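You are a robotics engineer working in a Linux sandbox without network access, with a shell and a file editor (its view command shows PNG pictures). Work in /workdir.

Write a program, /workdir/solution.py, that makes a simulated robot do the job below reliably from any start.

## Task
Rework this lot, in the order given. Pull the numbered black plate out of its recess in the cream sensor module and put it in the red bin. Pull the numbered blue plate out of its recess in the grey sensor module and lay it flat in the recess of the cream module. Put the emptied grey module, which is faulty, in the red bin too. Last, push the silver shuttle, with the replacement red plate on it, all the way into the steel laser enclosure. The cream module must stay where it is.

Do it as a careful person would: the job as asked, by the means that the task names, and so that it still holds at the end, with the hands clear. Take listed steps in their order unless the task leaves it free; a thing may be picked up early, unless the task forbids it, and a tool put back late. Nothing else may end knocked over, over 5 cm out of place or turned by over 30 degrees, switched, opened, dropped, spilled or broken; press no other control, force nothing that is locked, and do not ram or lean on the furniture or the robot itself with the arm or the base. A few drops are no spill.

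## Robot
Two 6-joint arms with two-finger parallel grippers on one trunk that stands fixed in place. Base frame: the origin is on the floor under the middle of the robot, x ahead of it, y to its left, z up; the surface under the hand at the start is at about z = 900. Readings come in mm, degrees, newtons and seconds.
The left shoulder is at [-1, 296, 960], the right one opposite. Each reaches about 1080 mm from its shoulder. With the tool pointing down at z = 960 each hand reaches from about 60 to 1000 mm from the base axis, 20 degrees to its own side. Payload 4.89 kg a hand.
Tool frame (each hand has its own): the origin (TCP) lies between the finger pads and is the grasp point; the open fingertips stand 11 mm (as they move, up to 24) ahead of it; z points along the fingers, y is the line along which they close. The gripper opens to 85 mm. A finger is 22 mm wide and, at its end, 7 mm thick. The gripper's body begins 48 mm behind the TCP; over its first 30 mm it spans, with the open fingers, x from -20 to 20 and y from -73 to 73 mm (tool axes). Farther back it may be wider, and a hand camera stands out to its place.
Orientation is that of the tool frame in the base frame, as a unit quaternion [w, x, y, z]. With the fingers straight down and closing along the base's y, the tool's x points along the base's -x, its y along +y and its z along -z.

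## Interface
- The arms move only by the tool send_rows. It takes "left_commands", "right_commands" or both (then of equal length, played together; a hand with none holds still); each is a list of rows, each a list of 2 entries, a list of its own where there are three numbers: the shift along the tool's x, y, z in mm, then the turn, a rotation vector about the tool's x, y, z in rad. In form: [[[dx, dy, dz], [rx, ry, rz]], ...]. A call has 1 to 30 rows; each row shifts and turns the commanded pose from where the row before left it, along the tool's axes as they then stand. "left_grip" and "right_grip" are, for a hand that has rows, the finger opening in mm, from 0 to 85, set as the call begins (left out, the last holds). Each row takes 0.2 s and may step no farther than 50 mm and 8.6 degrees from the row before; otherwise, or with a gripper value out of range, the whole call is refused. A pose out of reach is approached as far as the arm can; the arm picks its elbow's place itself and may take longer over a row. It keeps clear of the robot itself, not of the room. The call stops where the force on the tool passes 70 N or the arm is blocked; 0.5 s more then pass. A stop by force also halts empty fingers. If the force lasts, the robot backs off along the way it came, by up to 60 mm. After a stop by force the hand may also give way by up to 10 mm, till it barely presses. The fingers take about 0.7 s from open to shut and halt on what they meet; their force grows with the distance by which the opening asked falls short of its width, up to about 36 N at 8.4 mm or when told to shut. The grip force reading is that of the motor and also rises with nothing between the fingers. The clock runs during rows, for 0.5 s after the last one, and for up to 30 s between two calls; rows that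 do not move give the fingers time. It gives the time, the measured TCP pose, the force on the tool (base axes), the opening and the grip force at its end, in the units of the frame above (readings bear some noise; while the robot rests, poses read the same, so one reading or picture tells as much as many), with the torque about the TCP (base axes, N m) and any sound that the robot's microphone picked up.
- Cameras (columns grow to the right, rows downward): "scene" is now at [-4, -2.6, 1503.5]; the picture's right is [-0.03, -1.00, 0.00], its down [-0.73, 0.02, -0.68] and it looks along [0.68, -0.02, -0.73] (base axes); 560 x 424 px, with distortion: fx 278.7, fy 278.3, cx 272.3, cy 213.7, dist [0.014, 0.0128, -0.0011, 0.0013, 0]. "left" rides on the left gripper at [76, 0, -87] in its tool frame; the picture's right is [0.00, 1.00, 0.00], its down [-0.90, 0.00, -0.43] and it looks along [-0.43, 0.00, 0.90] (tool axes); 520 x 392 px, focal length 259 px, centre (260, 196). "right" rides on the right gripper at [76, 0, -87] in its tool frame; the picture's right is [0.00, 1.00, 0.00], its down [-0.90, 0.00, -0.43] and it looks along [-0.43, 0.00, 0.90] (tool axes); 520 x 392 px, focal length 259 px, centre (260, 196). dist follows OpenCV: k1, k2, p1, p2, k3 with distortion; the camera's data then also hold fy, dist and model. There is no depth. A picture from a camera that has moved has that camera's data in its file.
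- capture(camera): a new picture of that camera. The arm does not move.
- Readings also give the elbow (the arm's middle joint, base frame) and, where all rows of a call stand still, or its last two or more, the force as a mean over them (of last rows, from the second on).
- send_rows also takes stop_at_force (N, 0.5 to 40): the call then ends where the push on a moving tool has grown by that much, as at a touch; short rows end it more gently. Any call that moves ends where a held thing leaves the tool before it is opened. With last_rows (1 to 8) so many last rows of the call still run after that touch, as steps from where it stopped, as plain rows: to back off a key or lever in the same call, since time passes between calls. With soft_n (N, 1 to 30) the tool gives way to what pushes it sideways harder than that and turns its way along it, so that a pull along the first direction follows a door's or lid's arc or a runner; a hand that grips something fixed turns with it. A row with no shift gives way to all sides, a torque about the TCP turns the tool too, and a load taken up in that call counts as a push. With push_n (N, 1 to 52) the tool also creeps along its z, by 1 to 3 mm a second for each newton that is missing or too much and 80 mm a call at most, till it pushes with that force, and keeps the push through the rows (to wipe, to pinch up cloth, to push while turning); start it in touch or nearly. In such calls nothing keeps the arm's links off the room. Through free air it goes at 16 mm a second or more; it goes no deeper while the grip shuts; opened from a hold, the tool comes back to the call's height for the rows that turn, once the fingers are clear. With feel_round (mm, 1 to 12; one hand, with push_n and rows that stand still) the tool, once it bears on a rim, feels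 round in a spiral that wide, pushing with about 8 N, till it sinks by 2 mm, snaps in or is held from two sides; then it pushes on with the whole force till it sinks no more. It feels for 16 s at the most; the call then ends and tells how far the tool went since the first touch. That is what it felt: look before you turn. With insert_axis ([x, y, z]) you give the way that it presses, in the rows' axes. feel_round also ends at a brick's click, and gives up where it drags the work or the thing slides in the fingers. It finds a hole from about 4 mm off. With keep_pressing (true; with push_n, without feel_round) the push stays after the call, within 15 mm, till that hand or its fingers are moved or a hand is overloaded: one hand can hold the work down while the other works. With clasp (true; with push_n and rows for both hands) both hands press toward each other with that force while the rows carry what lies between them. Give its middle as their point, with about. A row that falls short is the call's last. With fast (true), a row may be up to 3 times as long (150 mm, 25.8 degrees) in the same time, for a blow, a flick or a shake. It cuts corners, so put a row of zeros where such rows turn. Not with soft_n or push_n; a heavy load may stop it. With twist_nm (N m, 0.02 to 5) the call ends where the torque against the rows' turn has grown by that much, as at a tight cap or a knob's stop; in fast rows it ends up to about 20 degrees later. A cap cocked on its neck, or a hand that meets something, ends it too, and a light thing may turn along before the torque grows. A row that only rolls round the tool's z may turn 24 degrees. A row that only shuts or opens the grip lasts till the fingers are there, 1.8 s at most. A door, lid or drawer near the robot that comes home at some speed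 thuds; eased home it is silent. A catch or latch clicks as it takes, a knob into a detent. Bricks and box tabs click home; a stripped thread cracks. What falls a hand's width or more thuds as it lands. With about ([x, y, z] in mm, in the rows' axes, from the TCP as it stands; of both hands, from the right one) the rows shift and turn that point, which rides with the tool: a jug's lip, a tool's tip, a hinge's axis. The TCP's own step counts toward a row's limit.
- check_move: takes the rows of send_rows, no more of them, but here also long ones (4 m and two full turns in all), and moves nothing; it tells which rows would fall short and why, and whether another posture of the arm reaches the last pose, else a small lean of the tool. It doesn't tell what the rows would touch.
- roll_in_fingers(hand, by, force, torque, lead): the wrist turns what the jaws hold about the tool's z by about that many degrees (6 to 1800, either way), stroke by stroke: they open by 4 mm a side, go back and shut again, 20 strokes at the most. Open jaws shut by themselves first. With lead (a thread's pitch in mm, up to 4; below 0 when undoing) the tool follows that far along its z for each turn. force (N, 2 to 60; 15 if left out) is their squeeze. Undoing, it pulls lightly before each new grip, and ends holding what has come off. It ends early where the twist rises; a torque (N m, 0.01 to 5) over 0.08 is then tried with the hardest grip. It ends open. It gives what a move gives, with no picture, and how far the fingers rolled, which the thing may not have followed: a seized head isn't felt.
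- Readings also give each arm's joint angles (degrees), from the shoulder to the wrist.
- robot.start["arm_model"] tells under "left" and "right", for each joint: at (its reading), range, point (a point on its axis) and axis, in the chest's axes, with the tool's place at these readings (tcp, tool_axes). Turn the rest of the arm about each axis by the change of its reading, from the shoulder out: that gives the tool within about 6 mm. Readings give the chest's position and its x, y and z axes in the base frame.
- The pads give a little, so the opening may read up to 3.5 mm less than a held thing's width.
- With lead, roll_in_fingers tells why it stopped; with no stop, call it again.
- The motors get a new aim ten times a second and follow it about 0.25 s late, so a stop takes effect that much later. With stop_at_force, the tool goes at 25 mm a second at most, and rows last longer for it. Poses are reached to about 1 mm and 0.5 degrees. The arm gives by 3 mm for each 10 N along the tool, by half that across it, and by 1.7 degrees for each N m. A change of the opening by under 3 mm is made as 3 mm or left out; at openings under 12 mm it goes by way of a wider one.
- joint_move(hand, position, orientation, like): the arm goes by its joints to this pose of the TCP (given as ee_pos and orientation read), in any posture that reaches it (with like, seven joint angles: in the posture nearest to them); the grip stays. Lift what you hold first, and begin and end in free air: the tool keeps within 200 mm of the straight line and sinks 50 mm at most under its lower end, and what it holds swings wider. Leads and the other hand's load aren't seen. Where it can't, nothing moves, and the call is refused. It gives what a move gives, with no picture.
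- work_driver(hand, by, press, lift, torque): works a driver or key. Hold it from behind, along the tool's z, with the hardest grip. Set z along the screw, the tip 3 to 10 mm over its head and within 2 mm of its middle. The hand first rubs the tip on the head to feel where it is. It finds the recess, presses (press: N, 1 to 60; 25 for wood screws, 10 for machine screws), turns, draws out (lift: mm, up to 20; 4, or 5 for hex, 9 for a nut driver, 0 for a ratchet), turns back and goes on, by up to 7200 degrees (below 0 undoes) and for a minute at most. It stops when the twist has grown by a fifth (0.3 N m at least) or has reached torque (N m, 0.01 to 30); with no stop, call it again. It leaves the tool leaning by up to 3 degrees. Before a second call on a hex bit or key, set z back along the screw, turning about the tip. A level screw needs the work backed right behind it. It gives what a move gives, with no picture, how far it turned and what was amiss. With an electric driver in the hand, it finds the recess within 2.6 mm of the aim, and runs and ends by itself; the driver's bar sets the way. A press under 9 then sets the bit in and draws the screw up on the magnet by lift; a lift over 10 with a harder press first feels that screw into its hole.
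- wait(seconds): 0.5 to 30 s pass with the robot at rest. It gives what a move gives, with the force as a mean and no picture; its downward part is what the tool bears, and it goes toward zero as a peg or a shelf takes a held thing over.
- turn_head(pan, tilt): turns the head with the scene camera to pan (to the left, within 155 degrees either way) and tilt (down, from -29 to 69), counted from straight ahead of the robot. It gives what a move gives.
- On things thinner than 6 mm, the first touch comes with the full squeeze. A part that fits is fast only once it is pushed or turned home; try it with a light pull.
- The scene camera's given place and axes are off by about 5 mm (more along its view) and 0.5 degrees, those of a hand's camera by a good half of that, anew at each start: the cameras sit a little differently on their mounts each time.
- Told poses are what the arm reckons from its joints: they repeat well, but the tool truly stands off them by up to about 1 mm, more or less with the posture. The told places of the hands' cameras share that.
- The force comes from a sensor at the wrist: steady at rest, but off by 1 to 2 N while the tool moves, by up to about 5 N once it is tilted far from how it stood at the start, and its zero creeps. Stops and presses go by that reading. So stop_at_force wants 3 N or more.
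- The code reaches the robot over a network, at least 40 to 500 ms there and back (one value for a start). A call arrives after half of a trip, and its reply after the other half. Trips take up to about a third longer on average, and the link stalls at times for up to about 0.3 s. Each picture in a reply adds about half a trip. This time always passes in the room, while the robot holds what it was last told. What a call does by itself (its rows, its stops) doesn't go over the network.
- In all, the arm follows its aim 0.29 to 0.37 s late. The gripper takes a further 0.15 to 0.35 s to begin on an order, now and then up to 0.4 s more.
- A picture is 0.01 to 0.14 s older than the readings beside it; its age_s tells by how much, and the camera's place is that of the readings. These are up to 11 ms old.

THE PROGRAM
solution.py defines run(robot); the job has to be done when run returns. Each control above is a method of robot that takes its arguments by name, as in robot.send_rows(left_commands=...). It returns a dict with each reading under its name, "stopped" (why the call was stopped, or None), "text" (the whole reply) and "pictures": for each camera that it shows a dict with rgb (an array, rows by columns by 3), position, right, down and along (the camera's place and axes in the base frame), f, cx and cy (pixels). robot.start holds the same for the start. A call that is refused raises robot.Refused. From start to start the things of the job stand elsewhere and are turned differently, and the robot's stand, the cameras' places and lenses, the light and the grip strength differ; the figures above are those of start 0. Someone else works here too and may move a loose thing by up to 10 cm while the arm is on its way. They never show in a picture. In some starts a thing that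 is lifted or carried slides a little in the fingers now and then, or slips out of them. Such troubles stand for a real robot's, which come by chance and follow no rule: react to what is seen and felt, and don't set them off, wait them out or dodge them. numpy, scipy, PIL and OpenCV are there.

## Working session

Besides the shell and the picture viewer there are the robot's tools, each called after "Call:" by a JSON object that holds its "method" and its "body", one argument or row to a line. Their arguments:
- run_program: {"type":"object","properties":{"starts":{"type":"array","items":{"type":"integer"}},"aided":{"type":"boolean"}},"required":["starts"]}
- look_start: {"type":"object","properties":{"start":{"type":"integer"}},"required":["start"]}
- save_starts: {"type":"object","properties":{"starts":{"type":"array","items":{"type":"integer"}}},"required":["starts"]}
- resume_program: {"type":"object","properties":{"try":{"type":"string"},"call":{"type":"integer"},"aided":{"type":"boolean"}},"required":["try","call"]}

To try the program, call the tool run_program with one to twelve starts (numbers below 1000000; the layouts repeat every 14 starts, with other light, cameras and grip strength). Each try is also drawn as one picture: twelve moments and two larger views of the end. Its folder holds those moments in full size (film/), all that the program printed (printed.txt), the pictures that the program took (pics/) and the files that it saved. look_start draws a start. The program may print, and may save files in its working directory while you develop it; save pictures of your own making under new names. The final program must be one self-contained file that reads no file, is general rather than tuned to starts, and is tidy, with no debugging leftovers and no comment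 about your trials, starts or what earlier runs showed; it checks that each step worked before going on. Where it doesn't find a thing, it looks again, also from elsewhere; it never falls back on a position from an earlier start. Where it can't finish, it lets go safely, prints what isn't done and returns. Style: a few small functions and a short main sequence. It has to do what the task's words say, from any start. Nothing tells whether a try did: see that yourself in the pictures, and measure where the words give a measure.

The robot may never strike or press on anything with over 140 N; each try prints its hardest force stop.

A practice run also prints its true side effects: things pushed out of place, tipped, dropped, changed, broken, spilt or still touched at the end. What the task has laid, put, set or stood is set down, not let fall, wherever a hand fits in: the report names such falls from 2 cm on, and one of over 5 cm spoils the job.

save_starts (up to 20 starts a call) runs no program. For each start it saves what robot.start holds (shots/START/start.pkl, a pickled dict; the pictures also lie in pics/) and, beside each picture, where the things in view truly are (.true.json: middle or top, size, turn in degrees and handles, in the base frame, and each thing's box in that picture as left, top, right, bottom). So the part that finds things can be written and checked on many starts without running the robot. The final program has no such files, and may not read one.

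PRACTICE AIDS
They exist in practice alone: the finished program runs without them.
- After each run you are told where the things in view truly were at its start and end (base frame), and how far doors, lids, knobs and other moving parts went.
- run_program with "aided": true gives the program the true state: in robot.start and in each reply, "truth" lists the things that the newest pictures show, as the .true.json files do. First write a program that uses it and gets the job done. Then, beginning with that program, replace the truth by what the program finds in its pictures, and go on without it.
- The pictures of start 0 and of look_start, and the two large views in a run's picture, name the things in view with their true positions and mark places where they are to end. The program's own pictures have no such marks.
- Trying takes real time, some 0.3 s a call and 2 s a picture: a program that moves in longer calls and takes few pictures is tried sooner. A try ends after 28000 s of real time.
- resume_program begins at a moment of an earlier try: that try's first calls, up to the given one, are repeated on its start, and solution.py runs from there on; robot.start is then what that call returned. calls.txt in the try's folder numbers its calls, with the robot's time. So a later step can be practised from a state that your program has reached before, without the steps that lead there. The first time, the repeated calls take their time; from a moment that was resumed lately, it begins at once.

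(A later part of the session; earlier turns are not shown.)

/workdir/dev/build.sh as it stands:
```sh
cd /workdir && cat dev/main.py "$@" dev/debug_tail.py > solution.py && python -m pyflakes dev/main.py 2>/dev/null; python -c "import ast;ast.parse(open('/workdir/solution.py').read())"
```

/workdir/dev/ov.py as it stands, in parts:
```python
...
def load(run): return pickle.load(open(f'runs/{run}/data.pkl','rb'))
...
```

Call:
{"method": "run_program", "body": {
  "starts": [1012,1013,1014,1015,1016,1017,1018,1019,1020,1021,1022,1023]
}}

```text
start 1012: the program ran to its end; ended at 245 s after 141 calls; force stops 0; side effects: none; picture: runs/062_start1012/film.png
truly, at the start (base frame, mm): marked plate middle [425.0, 251.0, 923.0], turned -90.0 degrees; reject bin middle [737.0, 283.0, 945.0], turned -80.0 degrees; marked plate middle [590.0, 30.0, 925.0], turned -90.0 degrees; recess of the cream module top [425.0, 251.0, 922.0], turned -90.0 degrees; sensor module middle [590.0, 30.0, 913.0], turned -90.0 degrees; marking shuttle middle [611.0, -234.0, 948.0], slid to 150.0 (shut 0.0, open 150.0); sensor module middle [425.0, 251.0, 911.0], turned -90.0 degrees; left lid screw of the cream module middle [425.0, 315.0, 928.0], turned to 0.0 degrees (shut 0.0, open 1800.0); right lid screw of the cream module middle [425.0, 187.0, 928.0], turned to 0.0 degrees (shut 0.0, open 1800.0); laser shutter middle [614.0, -331.0, 1098.0], slid to 99.2 (shut 0.0, open 100.0); blank plate middle [610.0, -270.0, 955.0], turned -90.0 degrees; right lid screw of the grey module middle [590.0, -34.0, 930.0], turned to 0.0 degrees (shut 0.0, open 1800.0); blue slotted tray middle [597.0, 567.0, 930.0], turned -90.0 degrees
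truly, at the end (base frame, mm): marked plate middle [734.0, 284.0, 905.0], turned -80.0 degrees; reject bin middle [737.0, 283.0, 945.0], turned -80.0 degrees; marked plate middle [425.0, 251.0, 923.0], turned -90.0 degrees; recess of the cream module top [424.0, 251.0, 922.0], turned -90.0 degrees; sensor module middle [736.0, 283.0, 920.0], turned 10.0 degrees; marking shuttle middle [611.0, -384.0, 948.0], slid to -0.0 (shut 0.0, open 150.0); sensor module middle [424.0, 251.0, 911.0], turned -90.0 degrees; laser shutter middle [614.0, -331.0, 1098.0], slid to 99.2 (shut 0.0, open 100.0); electric screwdriver middle [875.0, -19.0, 1102.0], turned -90.0 degrees
truly, parts that move: marking shuttle slides from 0 (shut) to 150 (open) mm: 150 at the start, -0 to 150 on the way, -0 at the end; left lid screw of the cream module turns from 0 (shut) to 1800 (open) degrees: 0 at the start, 0 to 0 on the way, 0 at the end; right lid screw of the cream module turns from 0 (shut) to 1800 (open) degrees: 0 at the start, 0 to 0 on the way, 0 at the end; laser shutter slides from 0 (shut) to 100 (open) mm: 99.2 at the start, 99.2 to 99.2 on the way, 99.2 at the end; right lid screw of the grey module turns from 0 (shut) to 1800 (open) degrees: 0 at the start, 0 to 0 on the way, 0 at the end; left lid screw of the grey module turns from 0 (shut) to 1800 (open) degrees: 0 at the start, 0 to 0 on the way, 0 at the end

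start 1013: the program ran to its end; ended at 278 s after 149 calls; force stops 0; side effects: none; picture: runs/062_start1013/film.png
truly, at the start (base frame, mm): marked plate middle [425.0, 201.0, 923.0], turned -90.0 degrees; reject bin middle [730.0, 235.0, 945.0], turned 58.0 degrees; marked plate middle [590.0, -20.0, 925.0], turned -90.0 degrees; recess of the cream module top [425.0, 201.0, 922.0], turned -90.0 degrees; sensor module middle [590.0, -20.0, 913.0], turned -90.0 degrees; marking shuttle middle [611.0, -284.0, 948.0], slid to 150.0 (shut 0.0, open 150.0); sensor module middle [425.0, 201.0, 911.0], turned -90.0 degrees; laser shutter middle [614.0, -381.0, 1098.0], slid to 99.2 (shut 0.0, open 100.0); blank plate middle [610.0, -320.0, 955.0], turned -90.0 degrees
truly, at the end (base frame, mm): reject bin middle [730.0, 235.0, 945.0], turned 58.0 degrees; marked plate middle [424.0, 201.0, 923.0], turned -90.0 degrees; recess of the cream module top [425.0, 201.0, 922.0], turned -90.0 degrees; sensor module middle [731.0, 234.0, 920.0], turned -33.0 degrees; marking shuttle middle [611.0, -434.0, 948.0], slid to -0.0 (shut 0.0, open 150.0); sensor module middle [425.0, 201.0, 911.0], turned -90.0 degrees; laser shutter middle [614.0, -381.0, 1098.0], slid to 99.2 (shut 0.0, open 100.0)
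truly, parts that move: marking shuttle slides from 0 (shut) to 150 (open) mm: 150 at the start, -0 to 150 on the way, -0 at the end; laser shutter slides from 0 (shut) to 100 (open) mm: 99.2 at the start, 99.2 to 99.2 on the way, 99.2 at the end; right lid screw of the cream module turns from 0 (shut) to 1800 (open) degrees: 0 at the start, 0 to 0 on the way, 0 at the end; left lid screw of the cream module turns from 0 (shut) to 1800 (open) degrees: 0 at the start, 0 to 0 on the way, 0 at the end; right lid screw of the grey module turns from 0 (shut) to 1800 (open) degrees: 0 at the start, 0 to 0 on the way, 0 at the end; left lid screw of the grey module turns from 0 (shut) to 1800 (open) degrees: 0 at the start, 0 to 0 on the way, 0 at the end

start 1014: the program ran to its end; ended at 266 s after 143 calls; force stops 0; side effects: none; picture: runs/062_start1014/film.png
truly, at the start (base frame, mm): marked plate middle [475.0, 201.0, 923.0], turned -90.0 degrees; reject bin middle [807.0, 261.0, 945.0], turned 88.0 degrees; marked plate middle [640.0, -20.0, 925.0], turned -90.0 degrees; recess of the cream module top [475.0, 201.0, 922.0], turned -90.0 degrees; sensor module middle [640.0, -20.0, 913.0], turned -90.0 degrees; marking shuttle middle [661.0, -284.0, 948.0], slid to 150.0 (shut 0.0, open 150.0); sensor module middle [475.0, 201.0, 911.0], turned -90.0 degrees; left lid screw of the cream module middle [475.0, 265.0, 928.0], turned to 0.0 degrees (shut 0.0, open 1800.0); right lid screw of the cream module middle [475.0, 137.0, 928.0], turned to 0.0 degrees (shut 0.0, open 1800.0); right lid screw of the grey module middle [640.0, -84.0, 930.0], turned to 0.0 degrees (shut 0.0, open 1800.0); laser shutter middle [664.0, -381.0,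 1098.0], slid to 99.2 (shut 0.0, open 100.0); blue slotted tray middle [647.0, 517.0, 930.0], turned -90.0 degrees
truly, at the end (base frame, mm): reject bin middle [807.0, 261.0, 945.0], turned 88.0 degrees; marked plate middle [474.0, 202.0, 923.0], turned -90.0 degrees; recess of the cream module top [475.0, 201.0, 922.0], turned -90.0 degrees; sensor module middle [806.0, 260.0, 920.0], turned -3.0 degrees; marking shuttle middle [661.0, -434.0, 948.0], slid to -0.0 (shut 0.0, open 150.0); sensor module middle [475.0, 201.0, 911.0], turned -90.0 degrees
truly, parts that move: marking shuttle slides from 0 (shut) to 150 (open) mm: 150 at the start, -0 to 150 on the way, -0 at the end; left lid screw of the cream module turns from 0 (shut) to 1800 (open) degrees: 0 at the start, 0 to 0 on the way, 0 at the end; right lid screw of the cream module turns from 0 (shut) to 1800 (open) degrees: 0 at the start, 0 to 0 on the way, 0 at the end; right lid screw of the grey module turns from 0 (shut) to 1800 (open) degrees: 0 at the start, 0 to 0 on the way, 0 at the end; laser shutter slides from 0 (shut) to 100 (open) mm: 99.2 at the start, 99.2 to 99.2 on the way, 99.2 at the end; left lid screw of the grey module turns from 0 (shut) to 1800 (open) degrees: 0 at the start, 0 to 0 on the way, 0 at the end

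start 1015: the program ran to its end; ended at 237 s after 147 calls; force stops 0; side effects: none; picture: runs/062_start1015/film.png
truly, at the start (base frame, mm): marked plate middle [475.0, 301.0, 923.0], turned -90.0 degrees; reject bin middle [702.0, 280.0, 945.0], turned 167.0 degrees; marked plate middle [640.0, 80.0, 925.0], turned -90.0 degrees; recess of the cream module top [475.0, 301.0, 922.0], turned -90.0 degrees; sensor module middle [640.0, 80.0, 913.0], turned -90.0 degrees; marking shuttle middle [661.0, -184.0, 948.0], slid to 150.0 (shut 0.0, open 150.0); sensor module middle [475.0, 301.0, 911.0], turned -90.0 degrees; right lid screw of the cream module middle [475.0, 237.0, 928.0], turned to 0.0 degrees (shut 0.0, open 1800.0); laser shutter middle [664.0, -281.0, 1098.0], slid to 99.2 (shut 0.0, open 100.0); blank plate middle [660.0, -220.0, 955.0], turned -90.0 degrees
truly, at the end (base frame, mm): reject bin middle [702.0, 280.0, 945.0], turned 167.0 degrees; marked plate middle [475.0, 302.0, 923.0], turned -90.0 degrees; recess of the cream module top [475.0, 301.0, 922.0], turned -90.0 degrees; sensor module middle [702.0, 279.0, 920.0], turned -103.0 degrees; marking shuttle middle [661.0, -334.0, 948.0], slid to -0.0 (shut 0.0, open 150.0); sensor module middle [475.0, 301.0, 911.0], turned -90.0 degrees; laser shutter middle [664.0, -281.0, 1098.0], slid to 99.2 (shut 0.0, open 100.0)
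truly, parts that move: marking shuttle slides from 0 (shut) to 150 (open) mm: 150 at the start, -0 to 150 on the way, -0 at the end; right lid screw of the cream module turns from 0 (shut) to 1800 (open) degrees: 0 at the start, 0 to 0 on the way, 0 at the end; laser shutter slides from 0 (shut) to 100 (open) mm: 99.2 at the start, 99.2 to 99.2 on the way, 99.2 at the end; left lid screw of the cream module turns from 0 (shut) to 1800 (open) degrees: 0 at the start, 0 to 0 on the way, 0 at the end; left lid screw of the grey module turns from 0 (shut) to 1800 (open) degrees: 0 at the start, 0 to 0 on the way, 0 at the end; right lid screw of the grey module turns from 0 (shut) to 1800 (open) degrees: 0 at the start, 0 to 0 on the way, 0 at the end

start 1016: the program ran to its end; ended at 512 s after 258 calls; force stops 0; side effects: module was dropped, not set down; sensor module was let fall 8 cm into its place; picture: runs/062_start1016/film.png
truly, at the start (base frame, mm): marked plate middle [425.0, 251.0, 923.0], turned -90.0 degrees; reject bin middle [619.0, 240.0, 945.0], turned -41.0 degrees; marked plate middle [590.0, 30.0, 925.0], turned -90.0 degrees; recess of the cream module top [425.0, 251.0, 922.0], turned -90.0 degrees; sensor module middle [590.0, 30.0, 913.0], turned -90.0 degrees; marking shuttle middle [611.0, -234.0, 948.0], slid to 150.0 (shut 0.0, open 150.0); sensor module middle [425.0, 251.0, 911.0], turned -90.0 degrees; left lid screw of the cream module middle [425.0, 315.0, 928.0], turned to 0.0 degrees (shut 0.0, open 1800.0); right lid screw of the cream module middle [425.0, 187.0, 928.0], turned to 0.0 degrees (shut 0.0, open 1800.0); laser shutter middle [614.0, -331.0, 1098.0], slid to 99.2 (shut 0.0, open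 100.0); blank plate middle [610.0, -270.0, 955.0], turned -90.0 degrees; blue slotted tray middle [597.0, 567.0, 930.0], turned -90.0 degrees
truly, at the end (base frame, mm): marked plate middle [632.0, 245.0, 905.0], turned -40.0 degrees; reject bin middle [635.0, 242.0, 945.0], turned -41.0 degrees; marked plate middle [426.0, 250.0, 923.0], turned -90.0 degrees; recess of the cream module top [426.0, 250.0, 922.0], turned -90.0 degrees; sensor module middle [629.0, 245.0, 920.0], turned 45.0 degrees; marking shuttle middle [611.0, -384.0, 948.0], slid to -0.0 (shut 0.0, open 150.0); sensor module middle [426.0, 250.0, 911.0], turned -90.0 degrees; laser shutter middle [614.0, -331.0, 1098.0], slid to 99.2 (shut 0.0, open 100.0); electric screwdriver middle [875.0, -19.0, 1102.0], turned -90.0 degrees
truly, parts that move: marking shuttle slides from 0 (shut) to 150 (open) mm: 150 at the start, -0 to 150 on the way, -0 at the end; left lid screw of the cream module turns from 0 (shut) to 1800 (open) degrees: 0 at the start, 0 to 0.7 on the way, 0.7 at the end; right lid screw of the cream module turns from 0 (shut) to 1800 (open) degrees: 0 at the start, 0 to 0 on the way, 0 at the end; laser shutter slides from 0 (shut) to 100 (open) mm: 99.2 at the start, 99.2 to 99.2 on the way, 99.2 at the end; right lid screw of the grey module turns from 0 (shut) to 1800 (open) degrees: 0 at the start, 0 to 0 on the way, 0 at the end; left lid screw of the grey module turns from 0 (shut) to 1800 (open) degrees: 0 at the start, 0 to 0 on the way, 0 at the end

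start 1017: the program ran to its end; ended at 329 s after 174 calls; force stops 0; side effects: marked was dropped, not set down; marked plate was let fall 11 cm into its place; picture: runs/062_start1017/film.png
truly, at the start (base frame, mm): marked plate middle [425.0, 251.0, 923.0], turned -90.0 degrees; reject bin middle [633.0, 259.0, 945.0], turned -103.0 degrees; marked plate middle [590.0, 30.0, 925.0], turned -90.0 degrees; recess of the cream module top [425.0, 251.0, 922.0], turned -90.0 degrees; sensor module middle [590.0, 30.0, 913.0], turned -90.0 degrees; marking shuttle middle [611.0, -234.0, 948.0], slid to 150.0 (shut 0.0, open 150.0); sensor module middle [425.0, 251.0, 911.0], turned -90.0 degrees; left lid screw of the cream module middle [425.0, 315.0, 928.0], turned to 0.0 degrees (shut 0.0, open 1800.0); right lid screw of the cream module middle [425.0, 187.0, 928.0], turned to 0.0 degrees (shut 0.0, open 1800.0); laser shutter middle [614.0, -331.0, 1098.0], slid to 99.2 (shut 0.0, open 100.0); blank plate middle [610.0, -270.0, 955.0], turned -90.0 degrees; blue slotted tray middle [597.0, 567.0, 930.0], turned -90.0 degrees
truly, at the end (base frame, mm): marked plate middle [611.0, 269.0, 905.0], turned -103.0 degrees; reject bin middle [633.0, 259.0, 945.0], turned -103.0 degrees; marked plate middle [425.0, 252.0, 923.0], turned -90.0 degrees; recess of the cream module top [425.0, 251.0, 922.0], turned -90.0 degrees; sensor module middle [632.0, 258.0, 920.0], turned -13.0 degrees; marking shuttle middle [611.0, -384.0, 948.0], slid to -0.0 (shut 0.0, open 150.0); sensor module middle [425.0, 251.0, 911.0], turned -90.0 degrees; laser shutter middle [614.0, -331.0, 1098.0], slid to 99.2 (shut 0.0, open 100.0); electric screwdriver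 middle [875.0, -19.0, 1102.0], turned -90.0 degrees
truly, parts that move: marking shuttle slides from 0 (shut) to 150 (open) mm: 150 at the start, -0 to 150 on the way, -0 at the end; left lid screw of the cream module turns from 0 (shut) to 1800 (open) degrees: 0 at the start, 0 to 0 on the way, 0 at the end; right lid screw of the cream module turns from 0 (shut) to 1800 (open) degrees: 0 at the start, 0 to 0 on the way, 0 at the end; laser shutter slides from 0 (shut) to 100 (open) mm: 99.2 at the start, 99.2 to 99.2 on the way, 99.2 at the end; left lid screw of the grey module turns from 0 (shut) to 1800 (open) degrees: 0 at the start, 0 to 0 on the way, 0 at the end; right lid screw of the grey module turns from 0 (shut) to 1800 (open) degrees: 0 at the start, 0 to 0 on the way, 0 at the end

start 1018: the program ran to its end; ended at 290 s after 160 calls; force stops 0; side effects: none; picture: runs/062_start1018/film.png
truly, at the start (base frame, mm): marked plate middle [425.0, 251.0, 923.0], turned -90.0 degrees; reject bin middle [740.0, 219.0, 945.0], turned 103.0 degrees; marked plate middle [590.0, 30.0, 925.0], turned -90.0 degrees; recess of the cream module top [425.0, 251.0, 922.0], turned -90.0 degrees; sensor module middle [590.0, 30.0, 913.0], turned -90.0 degrees; marking shuttle middle [611.0, -234.0, 948.0], slid to 150.0 (shut 0.0, open 150.0); sensor module middle [425.0, 251.0, 911.0], turned -90.0 degrees; laser shutter middle [614.0, -331.0, 1098.0], slid to 99.2 (shut 0.0, open 100.0); right lid screw of the cream module middle [425.0, 187.0, 928.0], turned to 0.0 degrees (shut 0.0, open 1800.0); blank plate middle [610.0, -270.0, 955.0], turned -90.0 degrees
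truly, at the end (base frame, mm): marked plate middle [738.0, 219.0, 905.0], turned -77.0 degrees; reject bin middle [740.0, 219.0, 945.0], turned 103.0 degrees; marked plate middle [424.0, 252.0, 923.0], turned -90.0 degrees; recess of the cream module top [425.0, 251.0, 922.0], turned -90.0 degrees; sensor module middle [741.0, 219.0, 920.0], turned 13.0 degrees; marking shuttle middle [611.0, -384.0, 948.0], slid to -0.0 (shut 0.0, open 150.0); sensor module middle [425.0, 251.0, 911.0], turned -90.0 degrees; laser shutter middle [614.0, -331.0, 1098.0], slid to 99.2 (shut 0.0, open 100.0); electric screwdriver middle [875.0, -19.0, 1102.0], turned -90.0 degrees
truly, parts that move: marking shuttle slides from 0 (shut) to 150 (open) mm: 150 at the start, -0 to 150 on the way, -0 at the end; laser shutter slides from 0 (shut) to 100 (open) mm: 99.2 at the start, 99.2 to 99.2 on the way, 99.2 at the end; right lid screw of the cream module turns from 0 (shut) to 1800 (open) degrees: 0 at the start, 0 to 0 on the way, 0 at the end; left lid screw of the cream module turns from 0 (shut) to 1800 (open) degrees: 0 at the start, 0 to 0 on the way, 0 at the end; left lid screw of the grey module turns from 0 (shut) to 1800 (open) degrees: 0 at the start, 0 to 0 on the way, 0 at the end; right lid screw of the grey module turns from 0 (shut) to 1800 (open) degrees: 0 at the start, 0 to 0 on the way, 0 at the end

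start 1019: the program ran to its end; ended at 289 s after 139 calls; force stops 0; side effects: none; picture: runs/062_start1019/film.png
truly, at the start (base frame, mm): marked plate middle [425.0, 201.0, 923.0], turned -90.0 degrees; reject bin middle [757.0, 157.0, 945.0], turned -142.0 degrees; marked plate middle [590.0, -20.0, 925.0], turned -90.0 degrees; recess of the cream module top [425.0, 201.0, 922.0], turned -90.0 degrees; sensor module middle [590.0, -20.0, 913.0], turned -90.0 degrees; marking shuttle middle [611.0, -284.0, 948.0], slid to 150.0 (shut 0.0, open 150.0); sensor module middle [425.0, 201.0, 911.0], turned -90.0 degrees; laser shutter middle [614.0, -381.0, 1098.0], slid to 99.2 (shut 0.0, open 100.0); blank plate middle [610.0, -320.0, 955.0], turned -90.0 degrees; left lid screw of the grey module middle [590.0, 44.0, 930.0], turned to 0.0 degrees (shut 0.0, open 1800.0); electric screwdriver middle [875.0, -69.0, 1102.0], turned -90.0 degrees
truly, at the end (base frame, mm): reject bin middle [757.0, 157.0, 945.0], turned -142.0 degrees; marked plate middle [424.0, 203.0, 923.0], turned -90.0 degrees; recess of the cream module top [424.0, 201.0, 922.0], turned -90.0 degrees; sensor module middle [758.0, 159.0, 920.0], turned -52.0 degrees; marking shuttle middle [611.0, -434.0, 948.0], slid to -0.0 (shut 0.0, open 150.0); sensor module middle [424.0, 201.0, 911.0], turned -90.0 degrees; laser shutter middle [614.0, -381.0, 1098.0], slid to 99.2 (shut 0.0, open 100.0)
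truly, parts that move: marking shuttle slides from 0 (shut) to 150 (open) mm: 150 at the start, -0 to 150 on the way, -0 at the end; laser shutter slides from 0 (shut) to 100 (open) mm: 99.2 at the start, 99.2 to 99.2 on the way, 99.2 at the end; left lid screw of the grey module turns from 0 (shut) to 1800 (open) degrees: 0 at the start, 0 to 0 on the way, 0 at the end; right lid screw of the cream module turns from 0 (shut) to 1800 (open) degrees: 0 at the start, 0 to 0 on the way, 0 at the end; left lid screw of the cream module turns from 0 (shut) to 1800 (open) degrees: 0 at the start, 0 to 0 on the way, 0 at the end; right lid screw of the grey module turns from 0 (shut) to 1800 (open) degrees: 0 at the start, 0 to 0 on the way, 0 at the end

start 1020: the program ran to its end; ended at 258 s after 141 calls; force stops 0; side effects: none; picture: runs/062_start1020/film.png
truly, at the start (base frame, mm): marked plate middle [475.0, 251.0, 923.0], turned -90.0 degrees; reject bin middle [752.0, 286.0, 945.0], turned 133.0 degrees; marked plate middle [640.0, 30.0, 925.0], turned -90.0 degrees; recess of the cream module top [475.0, 251.0, 922.0], turned -90.0 degrees; sensor module middle [640.0, 30.0, 913.0], turned -90.0 degrees; marking shuttle middle [661.0, -234.0, 948.0], slid to 150.0 (shut 0.0, open 150.0); sensor module middle [475.0, 251.0, 911.0], turned -90.0 degrees; laser shutter middle [664.0, -331.0, 1098.0], slid to 99.2 (shut 0.0, open 100.0)
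truly, at the end (base frame, mm): reject bin middle [752.0, 286.0, 945.0], turned 133.0 degrees; marked plate middle [475.0, 252.0, 923.0], turned -90.0 degrees; recess of the cream module top [475.0, 251.0, 922.0], turned -90.0 degrees; sensor module middle [751.0, 286.0, 920.0], turned 43.0 degrees; marking shuttle middle [661.0, -384.0, 948.0], slid to -0.0 (shut 0.0, open 150.0); sensor module middle [475.0, 251.0, 911.0], turned -90.0 degrees
truly, parts that move: marking shuttle slides from 0 (shut) to 150 (open) mm: 150 at the start, -0 to 150 on the way, -0 at the end; laser shutter slides from 0 (shut) to 100 (open) mm: 99.2 at the start, 99.2 to 99.2 on the way, 99.2 at the end; right lid screw of the cream module turns from 0 (shut) to 1800 (open) degrees: 0 at the start, 0 to 0 on the way, 0 at the end; left lid screw of the cream module turns from 0 (shut) to 1800 (open) degrees: 0 at the start, 0 to 0 on the way, 0 at the end; right lid screw of the grey module turns from 0 (shut) to 1800 (open) degrees: 0 at the start, 0 to 0 on the way, 0 at the end; left lid screw of the grey module turns from 0 (shut) to 1800 (open) degrees: 0 at the start, 0 to 0 on the way, 0 at the end

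start 1021: the program ran to its end; ended at 249 s after 157 calls; force stops 0; side effects: none; picture: runs/062_start1021/film.png
truly, at the start (base frame, mm): marked plate middle [475.0, 251.0, 923.0], turned -90.0 degrees; reject bin middle [641.0, 247.0, 945.0], turned 71.0 degrees; marked plate middle [640.0, 30.0, 925.0], turned -90.0 degrees; recess of the cream module top [475.0, 251.0, 922.0], turned -90.0 degrees; sensor module middle [640.0, 30.0, 913.0], turned -90.0 degrees; marking shuttle middle [661.0, -234.0, 948.0], slid to 150.0 (shut 0.0, open 150.0); sensor module middle [475.0, 251.0, 911.0], turned -90.0 degrees; laser shutter middle [664.0, -331.0, 1098.0], slid to 99.2 (shut 0.0, open 100.0); blank plate middle [660.0, -270.0, 955.0], turned -90.0 degrees
truly, at the end (base frame, mm): reject bin middle [686.0, 177.0, 945.0], turned 70.0 degrees; marked plate middle [474.0, 251.0, 923.0], turned -90.0 degrees; recess of the cream module top [475.0, 251.0, 922.0], turned -90.0 degrees; sensor module middle [687.0, 177.0, 920.0], turned -19.0 degrees; marking shuttle middle [661.0, -384.0, 948.0], slid to -0.0 (shut 0.0, open 150.0); sensor module middle [475.0, 251.0, 911.0], turned -90.0 degrees
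truly, parts that move: marking shuttle slides from 0 (shut) to 150 (open) mm: 150 at the start, -0 to 150 on the way, -0 at the end; laser shutter slides from 0 (shut) to 100 (open) mm: 99.2 at the start, 99.2 to 99.2 on the way, 99.2 at the end; left lid screw of the cream module turns from 0 (shut) to 1800 (open) degrees: 0 at the start, 0 to 0 on the way, 0 at the end; right lid screw of the cream module turns from 0 (shut) to 1800 (open) degrees: 0 at the start, 0 to 0 on the way, 0 at the end; left lid screw of the grey module turns from 0 (shut) to 1800 (open) degrees: 0 at the start, 0 to 0 on the way, 0 at the end; right lid screw of the grey module turns from 0 (shut) to 1800 (open) degrees: 0 at the start, 0 to 0 on the way, 0 at the end

start 1022: the program ran to its end; ended at 247 s after 141 calls; force stops 0; side effects: none; picture: runs/062_start1022/film.png
truly, at the start (base frame, mm): marked plate middle [425.0, 201.0, 923.0], turned -90.0 degrees; reject bin middle [748.0, 214.0, 945.0], turned -176.0 degrees; marked plate middle [590.0, -20.0, 925.0], turned -90.0 degrees; recess of the cream module top [425.0, 201.0, 922.0], turned -90.0 degrees; sensor module middle [590.0, -20.0, 913.0], turned -90.0 degrees; marking shuttle middle [611.0, -284.0, 948.0], slid to 150.0 (shut 0.0, open 150.0); sensor module middle [425.0, 201.0, 911.0], turned -90.0 degrees; laser shutter middle [614.0, -381.0, 1098.0], slid to 99.2 (shut 0.0, open 100.0); blank plate middle [610.0, -320.0, 955.0], turned -90.0 degrees; electric screwdriver middle [875.0, -69.0, 1102.0], turned -90.0 degrees
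truly, at the end (base frame, mm): reject bin middle [748.0, 214.0, 945.0], turned -176.0 degrees; marked plate middle [426.0, 201.0, 923.0], turned -89.0 degrees; recess of the cream module top [424.0, 201.0, 922.0], turned -90.0 degrees; sensor module middle [749.0, 215.0, 920.0], turned -86.0 degrees; marking shuttle middle [611.0, -434.0, 948.0], slid to -0.0 (shut 0.0, open 150.0); sensor module middle [424.0, 201.0, 911.0], turned -90.0 degrees; laser shutter middle [614.0, -381.0, 1098.0], slid to 99.2 (shut 0.0, open 100.0)
truly, parts that move: marking shuttle slides from 0 (shut) to 150 (open) mm: 150 at the start, -0 to 150 on the way, -0 at the end; laser shutter slides from 0 (shut) to 100 (open) mm: 99.2 at the start, 99.2 to 99.2 on the way, 99.2 at the end; right lid screw of the cream module turns from 0 (shut) to 1800 (open) degrees: 0 at the start, 0 to 0 on the way, 0 at the end; left lid screw of the cream module turns from 0 (shut) to 1800 (open) degrees: 0 at the start, 0 to 0 on the way, 0 at the end; right lid screw of the grey module turns from 0 (shut) to 1800 (open) degrees: 0 at the start, 0 to 0 on the way, 0 at the end; left lid screw of the grey module turns from 0 (shut) to 1800 (open) degrees: 0 at the start, 0 to 0 on the way, 0 at the end

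start 1023: the program ran to its end; ended at 275 s after 156 calls; force stops 0; side effects: none; picture: runs/062_start1023/film.png
truly, at the start (base frame, mm): marked plate middle [425.0, 251.0, 923.0], turned -90.0 degrees; reject bin middle [756.0, 272.0, 945.0], turned -64.0 degrees; marked plate middle [590.0, 30.0, 925.0], turned -90.0 degrees; recess of the cream module top [425.0, 251.0, 922.0], turned -90.0 degrees; sensor module middle [590.0, 30.0, 913.0], turned -90.0 degrees; marking shuttle middle [611.0, -234.0, 948.0], slid to 150.0 (shut 0.0, open 150.0); sensor module middle [425.0, 251.0, 911.0], turned -90.0 degrees; laser shutter middle [614.0, -331.0, 1098.0], slid to 99.2 (shut 0.0, open 100.0); right lid screw of the cream module middle [425.0, 187.0, 928.0], turned to 0.0 degrees (shut 0.0, open 1800.0); blank plate middle [610.0, -270.0, 955.0], turned -90.0 degrees
truly, at the end (base frame, mm): marked plate middle [690.0, 290.0, 905.0], turned -60.0 degrees; reject bin middle [692.0, 291.0, 945.0], turned -60.0 degrees; marked plate middle [425.0, 252.0, 923.0], turned -90.0 degrees; recess of the cream module top [424.0, 251.0, 922.0], turned -90.0 degrees; sensor module middle [691.0, 291.0, 920.0], turned 30.0 degrees; marking shuttle middle [611.0, -384.0, 948.0], slid to -0.0 (shut 0.0, open 150.0); sensor module middle [424.0, 251.0, 911.0], turned -90.0 degrees; laser shutter middle [614.0, -331.0, 1098.0], slid to 99.2 (shut 0.0, open 100.0); electric screwdriver middle [875.0, -19.0, 1102.0], turned -90.0 degrees
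truly, parts that move: marking shuttle slides from 0 (shut) to 150 (open) mm: 150 at the start, -0 to 150 on the way, -0 at the end; laser shutter slides from 0 (shut) to 100 (open) mm: 99.2 at the start, 99.2 to 99.2 on the way, 99.2 at the end; right lid screw of the cream module turns from 0 (shut) to 1800 (open) degrees: 0 at the start, 0 to 0 on the way, 0 at the end; left lid screw of the cream module turns from 0 (shut) to 1800 (open) degrees: 0 at the start, 0 to 0 on the way, 0 at the end; right lid screw of the grey module turns from 0 (shut) to 1800 (open) degrees: 0 at the start, 0 to 0 on the way, 0 at the end; left lid screw of the grey module turns from 0 (shut) to 1800 (open) degrees: 0 at the start, 0 to 0 on the way, 0 at the end
```

```bash
cd /workdir && ls runs/062_start1017 runs/062_start1017/pics | head -60; cat runs/062_start1017/printed.txt; sed -n 1,110p runs/062_start1017/calls.txt | awk '{printf "%s %s %s | ", $1,$2,$4} END {print ""}'
```

```text
runs/062_start1017:
calls.txt
film
film.png
pics
printed.txt
solution.py

runs/062_start1017/pics:
000_left.json
000_left.png
000_right.json
000_right.png
000_scene.json
000_scene.png
003_left.json
003_left.png
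004_scene.json
004_scene.png
006_left.json
006_left.png
011_left.json
011_left.png
019_left.json
019_left.png
021_left.json
021_left.png
024_left.json
024_left.png
026_left.json
026_left.png
031_left.json
031_left.png
039_left.json
039_left.png
043_left.json
043_left.png
045_left.json
045_left.png
048_left.json
048_left.png
053_left.json
053_left.png
067_left.json
067_left.png
073_left.json
073_left.png
076_left.json
076_left.png
078_left.json
078_left.png
081_left.json
081_left.png
083_left.json
083_left.png
087_left.json
087_left.png
094_left.json
094_left.png
098_left.json
1 2.0 send_rows | 2 4.2 send_rows | 3 4.6 capture | 4 9.7 capture | 5 14.4 send_rows | 6 14.8 capture | 7 18.5 send_rows | 8 22.2 send_rows | 9 22.5 capture | 10 25.2 send_rows | 11 27.2 send_rows | 12 29.6 send_rows | 13 31.6 send_rows | 14 35.7 send_rows | 15 36.0 capture | 16 38.1 send_rows | 17 38.5 capture | 18 42.3 send_rows | 19 42.7 capture | 20 46.5 send_rows | 21 46.9 capture | 22 50.5 send_rows | 23 52.9 send_rows | 24 54.8 send_rows | 25 55.2 capture | 26 57.1 send_rows | 27 59.1 send_rows | 28 60.3 send_rows | 29 62.1 send_rows | 30 63.5 send_rows | 31 63.9 capture | 32 66.3 send_rows | 33 69.5 send_rows | 34 69.9 capture | 35 73.5 send_rows | 36 74.0 capture | 37 77.8 send_rows | 38 78.1 capture | 39 81.9 send_rows | 40 84.2 send_rows | 41 86.2 send_rows | 42 86.7 capture | 43 88.5 send_rows | 44 90.6 send_rows | 45 92.8 send_rows | 46 94.1 send_rows | 47 95.9 send_rows | 48 97.7 send_rows | 49 99.8 send_rows | 50 101.3 send_rows | 51 102.5 send_rows | 52 104.3 send_rows | 53 104.6 capture | 54 106.6 send_rows | 55 108.5 send_rows | 56 109.7 send_rows | 57 113.3 send_rows | 58 113.8 capture | 59 117.9 send_rows | 60 118.2 capture | 61 120.9 send_rows | 62 121.3 capture | 63 125.2 send_rows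 | 64 125.5 capture | 65 129.2 send_rows | 66 129.5 capture | 67 133.9 send_rows | 68 135.9 send_rows | 69 136.3 capture | 70 138.0 send_rows | 71 140.0 send_rows | 72 141.3 send_rows | 73 143.0 send_rows | 74 144.4 send_rows | 75 145.0 capture | 76 147.4 send_rows | 77 150.6 send_rows | 78 151.0 capture | 79 154.6 send_rows | 80 155.0 capture | 81 158.5 send_rows | 82 160.6 send_rows | 83 160.9 capture | 84 162.7 send_rows | 85 164.8 send_rows | 86 167.0 send_rows | 87 168.5 send_rows | 88 170.1 send_rows | 89 171.8 send_rows | 90 174.0 send_rows | 91 175.6 send_rows | 92 176.8 send_rows | 93 179.9 send_rows | 94 181.4 send_rows | 95 181.8 capture | 96 183.6 send_rows | 97 186.0 send_rows | 98 188.2 send_rows | 99 190.4 send_rows | 100 193.6 send_rows | 101 194.0 capture | 102 197.7 send_rows | 103 198.0 capture | 104 200.9 send_rows | 105 202.9 send_rows | 106 203.2 capture | 107 205.6 send_rows | 108 208.8 send_rows | 109 209.2 capture | 110 212.9 send_rows | 
```

View /workdir/runs/062_start1017/film.png

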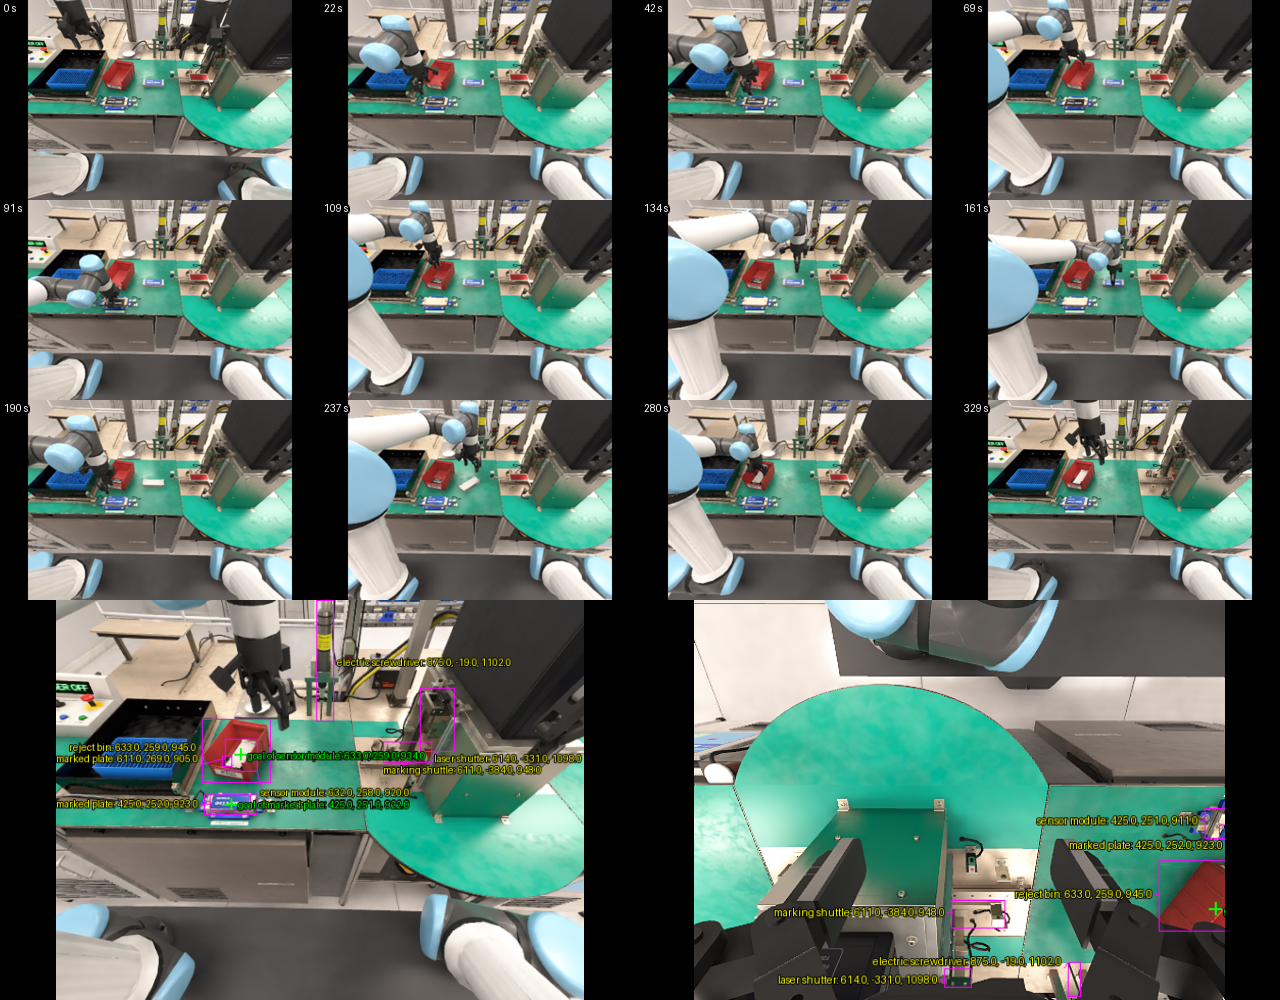

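View /workdir/runs/062_start1016/film.png

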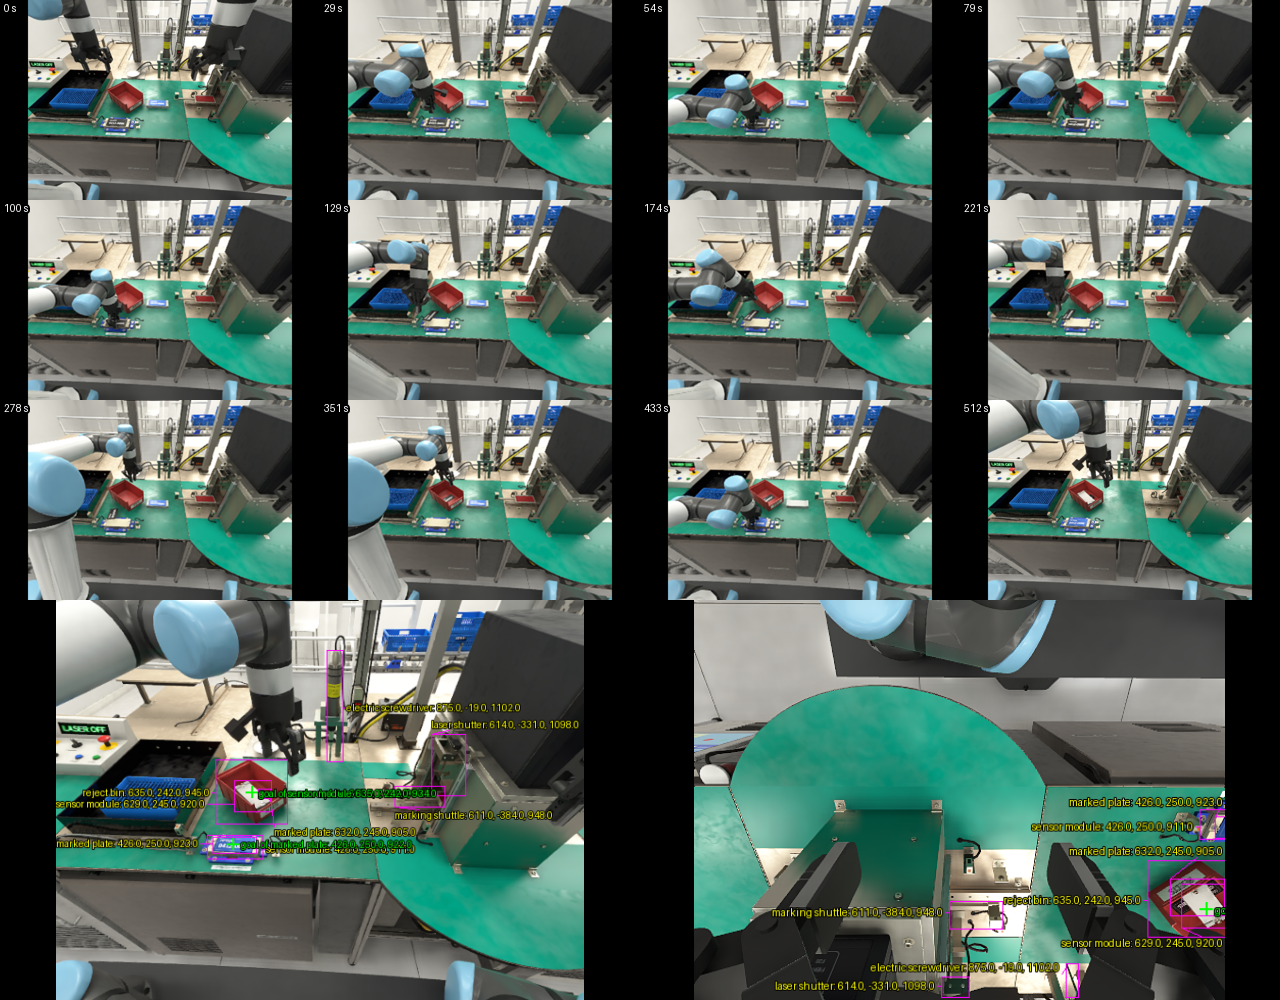

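```bash
cd /workdir && cat runs/062_start1016/printed.txt; python - <<'E'
import json,glob,numpy as np
for f in sorted(glob.glob('runs/062_start1016/pics/*_left.json')):
    d=json.load(open(f)); 
    if f.endswith('000_left.json'): print(d)
    print(f[-13:-10], np.round(d['position']).astype(int), end=' | ')
E
echo; sed -n 170,240p runs/062_start1016/calls.txt | awk '{printf "%s %s %s | ", $1,$2,substr($4,1,1)} END {print ""}'; grep -c SLIP /dev/null; for r in runs/0{3,4,6}*; do [ -f $r/log.txt ] && grep -H "RAISED Slipped" $r/log.txt | cut -c1-90; done | grep -v "048_\|049_\|050_" | awk '{print $1,$2,$3}' | tail -90
```

```text
{'position': [406.2, 285.9, 1312.7], 'right': [0.0001, 1.0, -0.001], 'down': [0.9025, 0.0004, 0.4307], 'along': [0.4307, -0.0009, -0.9025], 'f': 258.7, 'cx': 260.0, 'cy': 196.0, 'age_s': 0.024}
000 [ 406  286 1313] | 003 [ 394  111 1317] | 006 [ 420  311 1132] | 010 [ 427  196 1133] | 018 [ 556  162 1132] | 020 [ 564  176 1132] | 023 [ 424  310 1131] | 026 [ 564  176 1131] | 031 [ 402  329 1043] | 039 [ 392  328 1034] | 046 [ 394  328 1035] | 050 [ 564  177 1131] | 053 [ 419  309 1132] | 056 [ 564  177 1131] | 061 [ 402  329 1043] | 076 [ 429  246 1060] | 081 [ 564  176 1132] | 083 [ 425  326 1131] | 085 [ 421  313 1132] | 095 [ 564  177 1132] | 097 [ 421  312 1132] | 106 [ 564  177 1131] | 108 [ 423  313 1132] | 118 [ 564  175 1131] | 121 [ 434  339 1131] | 129 [ 563  176 1132] | 131 [ 429  323 1132] | 140 [ 563  176 1132] | 142 [ 430  321 1132] | 151 [ 563  177 1132] | 154 [ 433  293 1133] | 163 [ 563  176 1132] | 165 [ 584  175 1132] | 167 [ 584  174 1132] | 169 [ 438  289 1131] | 177 [ 584  174 1131] | 179 [ 437  289 1130] | 190 [ 458  256 1075] | 198 [ 583  175 1132] | 201 [ 594  277 1132] | 203 [ 583  175 1132] | 205 [ 590   88 1131] | 208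 [ 568  108 1045] | 215 [ 557  106 1037] | 218 [ 583  176 1132] | 220 [ 583   87 1131] | 224 [ 567  107 1044] | 236 [ 426  328 1047] | 243 [ 584  175 1132] | 245 [ 426  311 1132] | 248 [ 404  327 1044] | 255 [ 404  327 1037] | 261 [ 405  327 1035] | 264 [ 584  175 1131] | 266 [ 590   89 1132] | 270 [ 592  108 1043] | 275 [ 676   54 1072] | 280 [ 584  175 1132] | 282 [ 600  195 1132] | 285 [ 602  -24 1151] | 300 [ 610  -74 1126] | 
170 363.4 s | 171 365.2 s | 172 365.4 c | 173 366.8 s | 174 368.4 s | 175 369.4 s | 176 371.1 s | 177 372.3 s | 178 372.5 c | 179 374.6 s | 180 379.1 s | 181 379.3 c | 182 384.3 s | 183 384.4 c | 184 387.7 s | 185 389.5 s | 186 389.6 c | 187 391.1 s | 188 393.0 s | 189 394.9 s | 190 396.1 s | 191 397.4 s | 192 399.0 s | 193 400.7 s | 194 402.1 s | 195 403.1 s | 196 405.8 s | 197 407.0 s | 198 407.2 c | 199 408.6 s | 200 410.8 s | 201 412.6 s | 202 414.6 s | 203 419.1 s | 204 419.3 c | 205 424.2 s | 206 424.4 c | 207 427.0 s | 208 428.7 s | 209 428.9 c | 210 430.4 s | 211 432.1 s | 212 433.1 s | 213 434.4 s | 214 435.6 s | 215 435.8 c | 216 437.1 s | 217 438.9 s | 218 439.9 s | 219 441.0 s | 220 442.1 s | 221 442.3 c | 222 444.4 s | 223 448.9 s | 224 449.1 c | 225 454.1 s | 226 454.2 c | 227 456.8 s | 228 458.6 s | 229 458.7 c | 230 460.7 s | 231 462.8 s | 232 464.5 s | 233 469.5 s | 234 469.6 c | 235 471.3 s | 236 473.3 s | 237 474.3 s | 238 475.4 s | 239 475.6 c | 240 477.1 s | 
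0
runs/040_start152/log.txt: 312.2 put_in_bin
runs/040_start152/log.txt: 430.7 rock_out
runs/040_start152/log.txt: 488.8 lay_in_recess
runs/040_start152/log.txt: 524.0 lay_in_recess
runs/040_start154/log.txt: 88.5 put_in_bin
runs/040_start154/log.txt: 129.3 put_in_bin
runs/040_start154/log.txt: 246.1 beside_bin
runs/040_start154/log.txt: 246.1 put_in_bin
runs/040_start154/log.txt: 365.9 lay_in_recess
runs/040_start154/log.txt: 462.0 lay_in_recess
runs/040_start154/log.txt: 603.7 lay_in_recess
runs/040_start154/log.txt: 745.0 beside_bin
runs/040_start154/log.txt: 745.0 put_in_bin
runs/040_start154/log.txt: 765.1 beside_bin
runs/040_start154/log.txt: 765.1 put_in_bin
runs/040_start161/log.txt: 88.2 beside_bin
runs/040_start161/log.txt: 88.2 put_in_bin
runs/040_start161/log.txt: 144.6 beside_bin
runs/040_start161/log.txt: 144.6 put_in_bin
runs/040_start161/log.txt: 289.1 put_in_bin
runs/040_start161/log.txt: 394.3 lay_in_recess
runs/040_start161/log.txt: 492.5 lay_in_recess
runs/040_start161/log.txt: 583.5 lay_in_recess
runs/040_start162/log.txt: 102.4 beside_bin
runs/040_start162/log.txt: 102.4 put_in_bin
runs/040_start162/log.txt: 377.3 put_in_bin
runs/040_start162/log.txt: 408.2 put_in_bin
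runs/040_start162/log.txt: 511.6 lay_in_recess
runs/040_start162/log.txt: 573.5 lay_in_recess
runs/040_start162/log.txt: 688.2 lay_in_recess
runs/040_start162/log.txt: 830.3 beside_bin
runs/040_start162/log.txt: 830.3 put_in_bin
runs/040_start162/log.txt: 857.5 put_in_bin
runs/040_start163/log.txt: 84.9 rock_out
runs/040_start163/log.txt: 144.5 beside_bin
runs/040_start163/log.txt: 144.5 put_in_bin
runs/040_start163/log.txt: 210.2 beside_bin
runs/040_start163/log.txt: 210.2 put_in_bin
runs/040_start163/log.txt: 378.2 beside_bin
runs/040_start163/log.txt: 378.2 put_in_bin
runs/040_start163/log.txt: 499.9 put_in_bin
runs/040_start163/log.txt: 560.3 lay_in_recess
runs/040_start163/log.txt: 645.7 lay_in_recess
runs/040_start163/log.txt: 734.6 lay_in_recess
runs/040_start163/log.txt: 886.9 beside_bin
runs/040_start163/log.txt: 886.9 put_in_bin
runs/040_start163/log.txt: 908.3 put_in_bin
runs/040_start167/log.txt: 108.7 beside_bin
runs/040_start167/log.txt: 108.7 put_in_bin
runs/040_start167/log.txt: 139.1 put_in_bin
runs/040_start167/log.txt: 362.1 beside_bin
runs/040_start167/log.txt: 362.1 put_in_bin
runs/041_start1000/log.txt: 81.5 beside_bin
runs/041_start1000/log.txt: 81.5 put_in_bin
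runs/041_start1002/log.txt: 98.6 beside_bin
runs/041_start1002/log.txt: 98.6 put_in_bin
runs/041_start1002/log.txt: 128.4 put_in_bin
runs/041_start1003/log.txt: 205.2 beside_bin
runs/041_start1003/log.txt: 205.2 put_in_bin
runs/041_start1006/log.txt: 88.8 put_in_bin
runs/041_start1007/log.txt: 90.1 beside_bin
runs/041_start1007/log.txt: 90.1 put_in_bin
runs/041_start1008/log.txt: 191.0 beside_bin
runs/041_start1008/log.txt: 191.0 put_in_bin
runs/041_start1010/log.txt: 70.5 rock_out
runs/041_start1011/log.txt: 72.7 beside_bin
runs/041_start1011/log.txt: 72.7 put_in_bin
runs/041_start1011/log.txt: 119.6 beside_bin
runs/041_start1011/log.txt: 119.6 put_in_bin
runs/041_start1011/log.txt: 167.1 pinch_up
runs/041_start1011/log.txt: 196.4 put_in_bin
runs/041_start1011/log.txt: 260.4 put_in_bin
runs/041_start1011/log.txt: 362.4 beside_bin
runs/041_start1011/log.txt: 362.4 put_in_bin
runs/045_start170/log.txt: 82.1 put_in_bin
runs/045_start170/log.txt: 207.0 put_in_bin
runs/046_start1007/log.txt: 317.4 lay_in_recess
runs/061_start200/log.txt: 178.7 lay_in_recess
runs/061_start200/log.txt: 261.0 beside_bin
runs/061_start200/log.txt: 261.0 put_in_bin
runs/061_start200/log.txt: 280.9 beside_bin
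runs/061_start200/log.txt: 280.9 put_in_bin
runs/061_start201/log.txt: 197.6 beside_bin
runs/061_start201/log.txt: 197.6 put_in_bin
runs/061_start201/log.txt: 216.5 beside_bin
runs/061_start201/log.txt: 216.5 put_in_bin
runs/061_start204/log.txt: 98.3 beside_bin
runs/061_start204/log.txt: 98.3 put_in_bin
runs/061_start205/log.txt: 207.2 beside_bin
runs/061_start205/log.txt: 207.2 put_in_bin
```

```bash
cd /workdir && sh dev/build.sh
```

```text
(no output)
```

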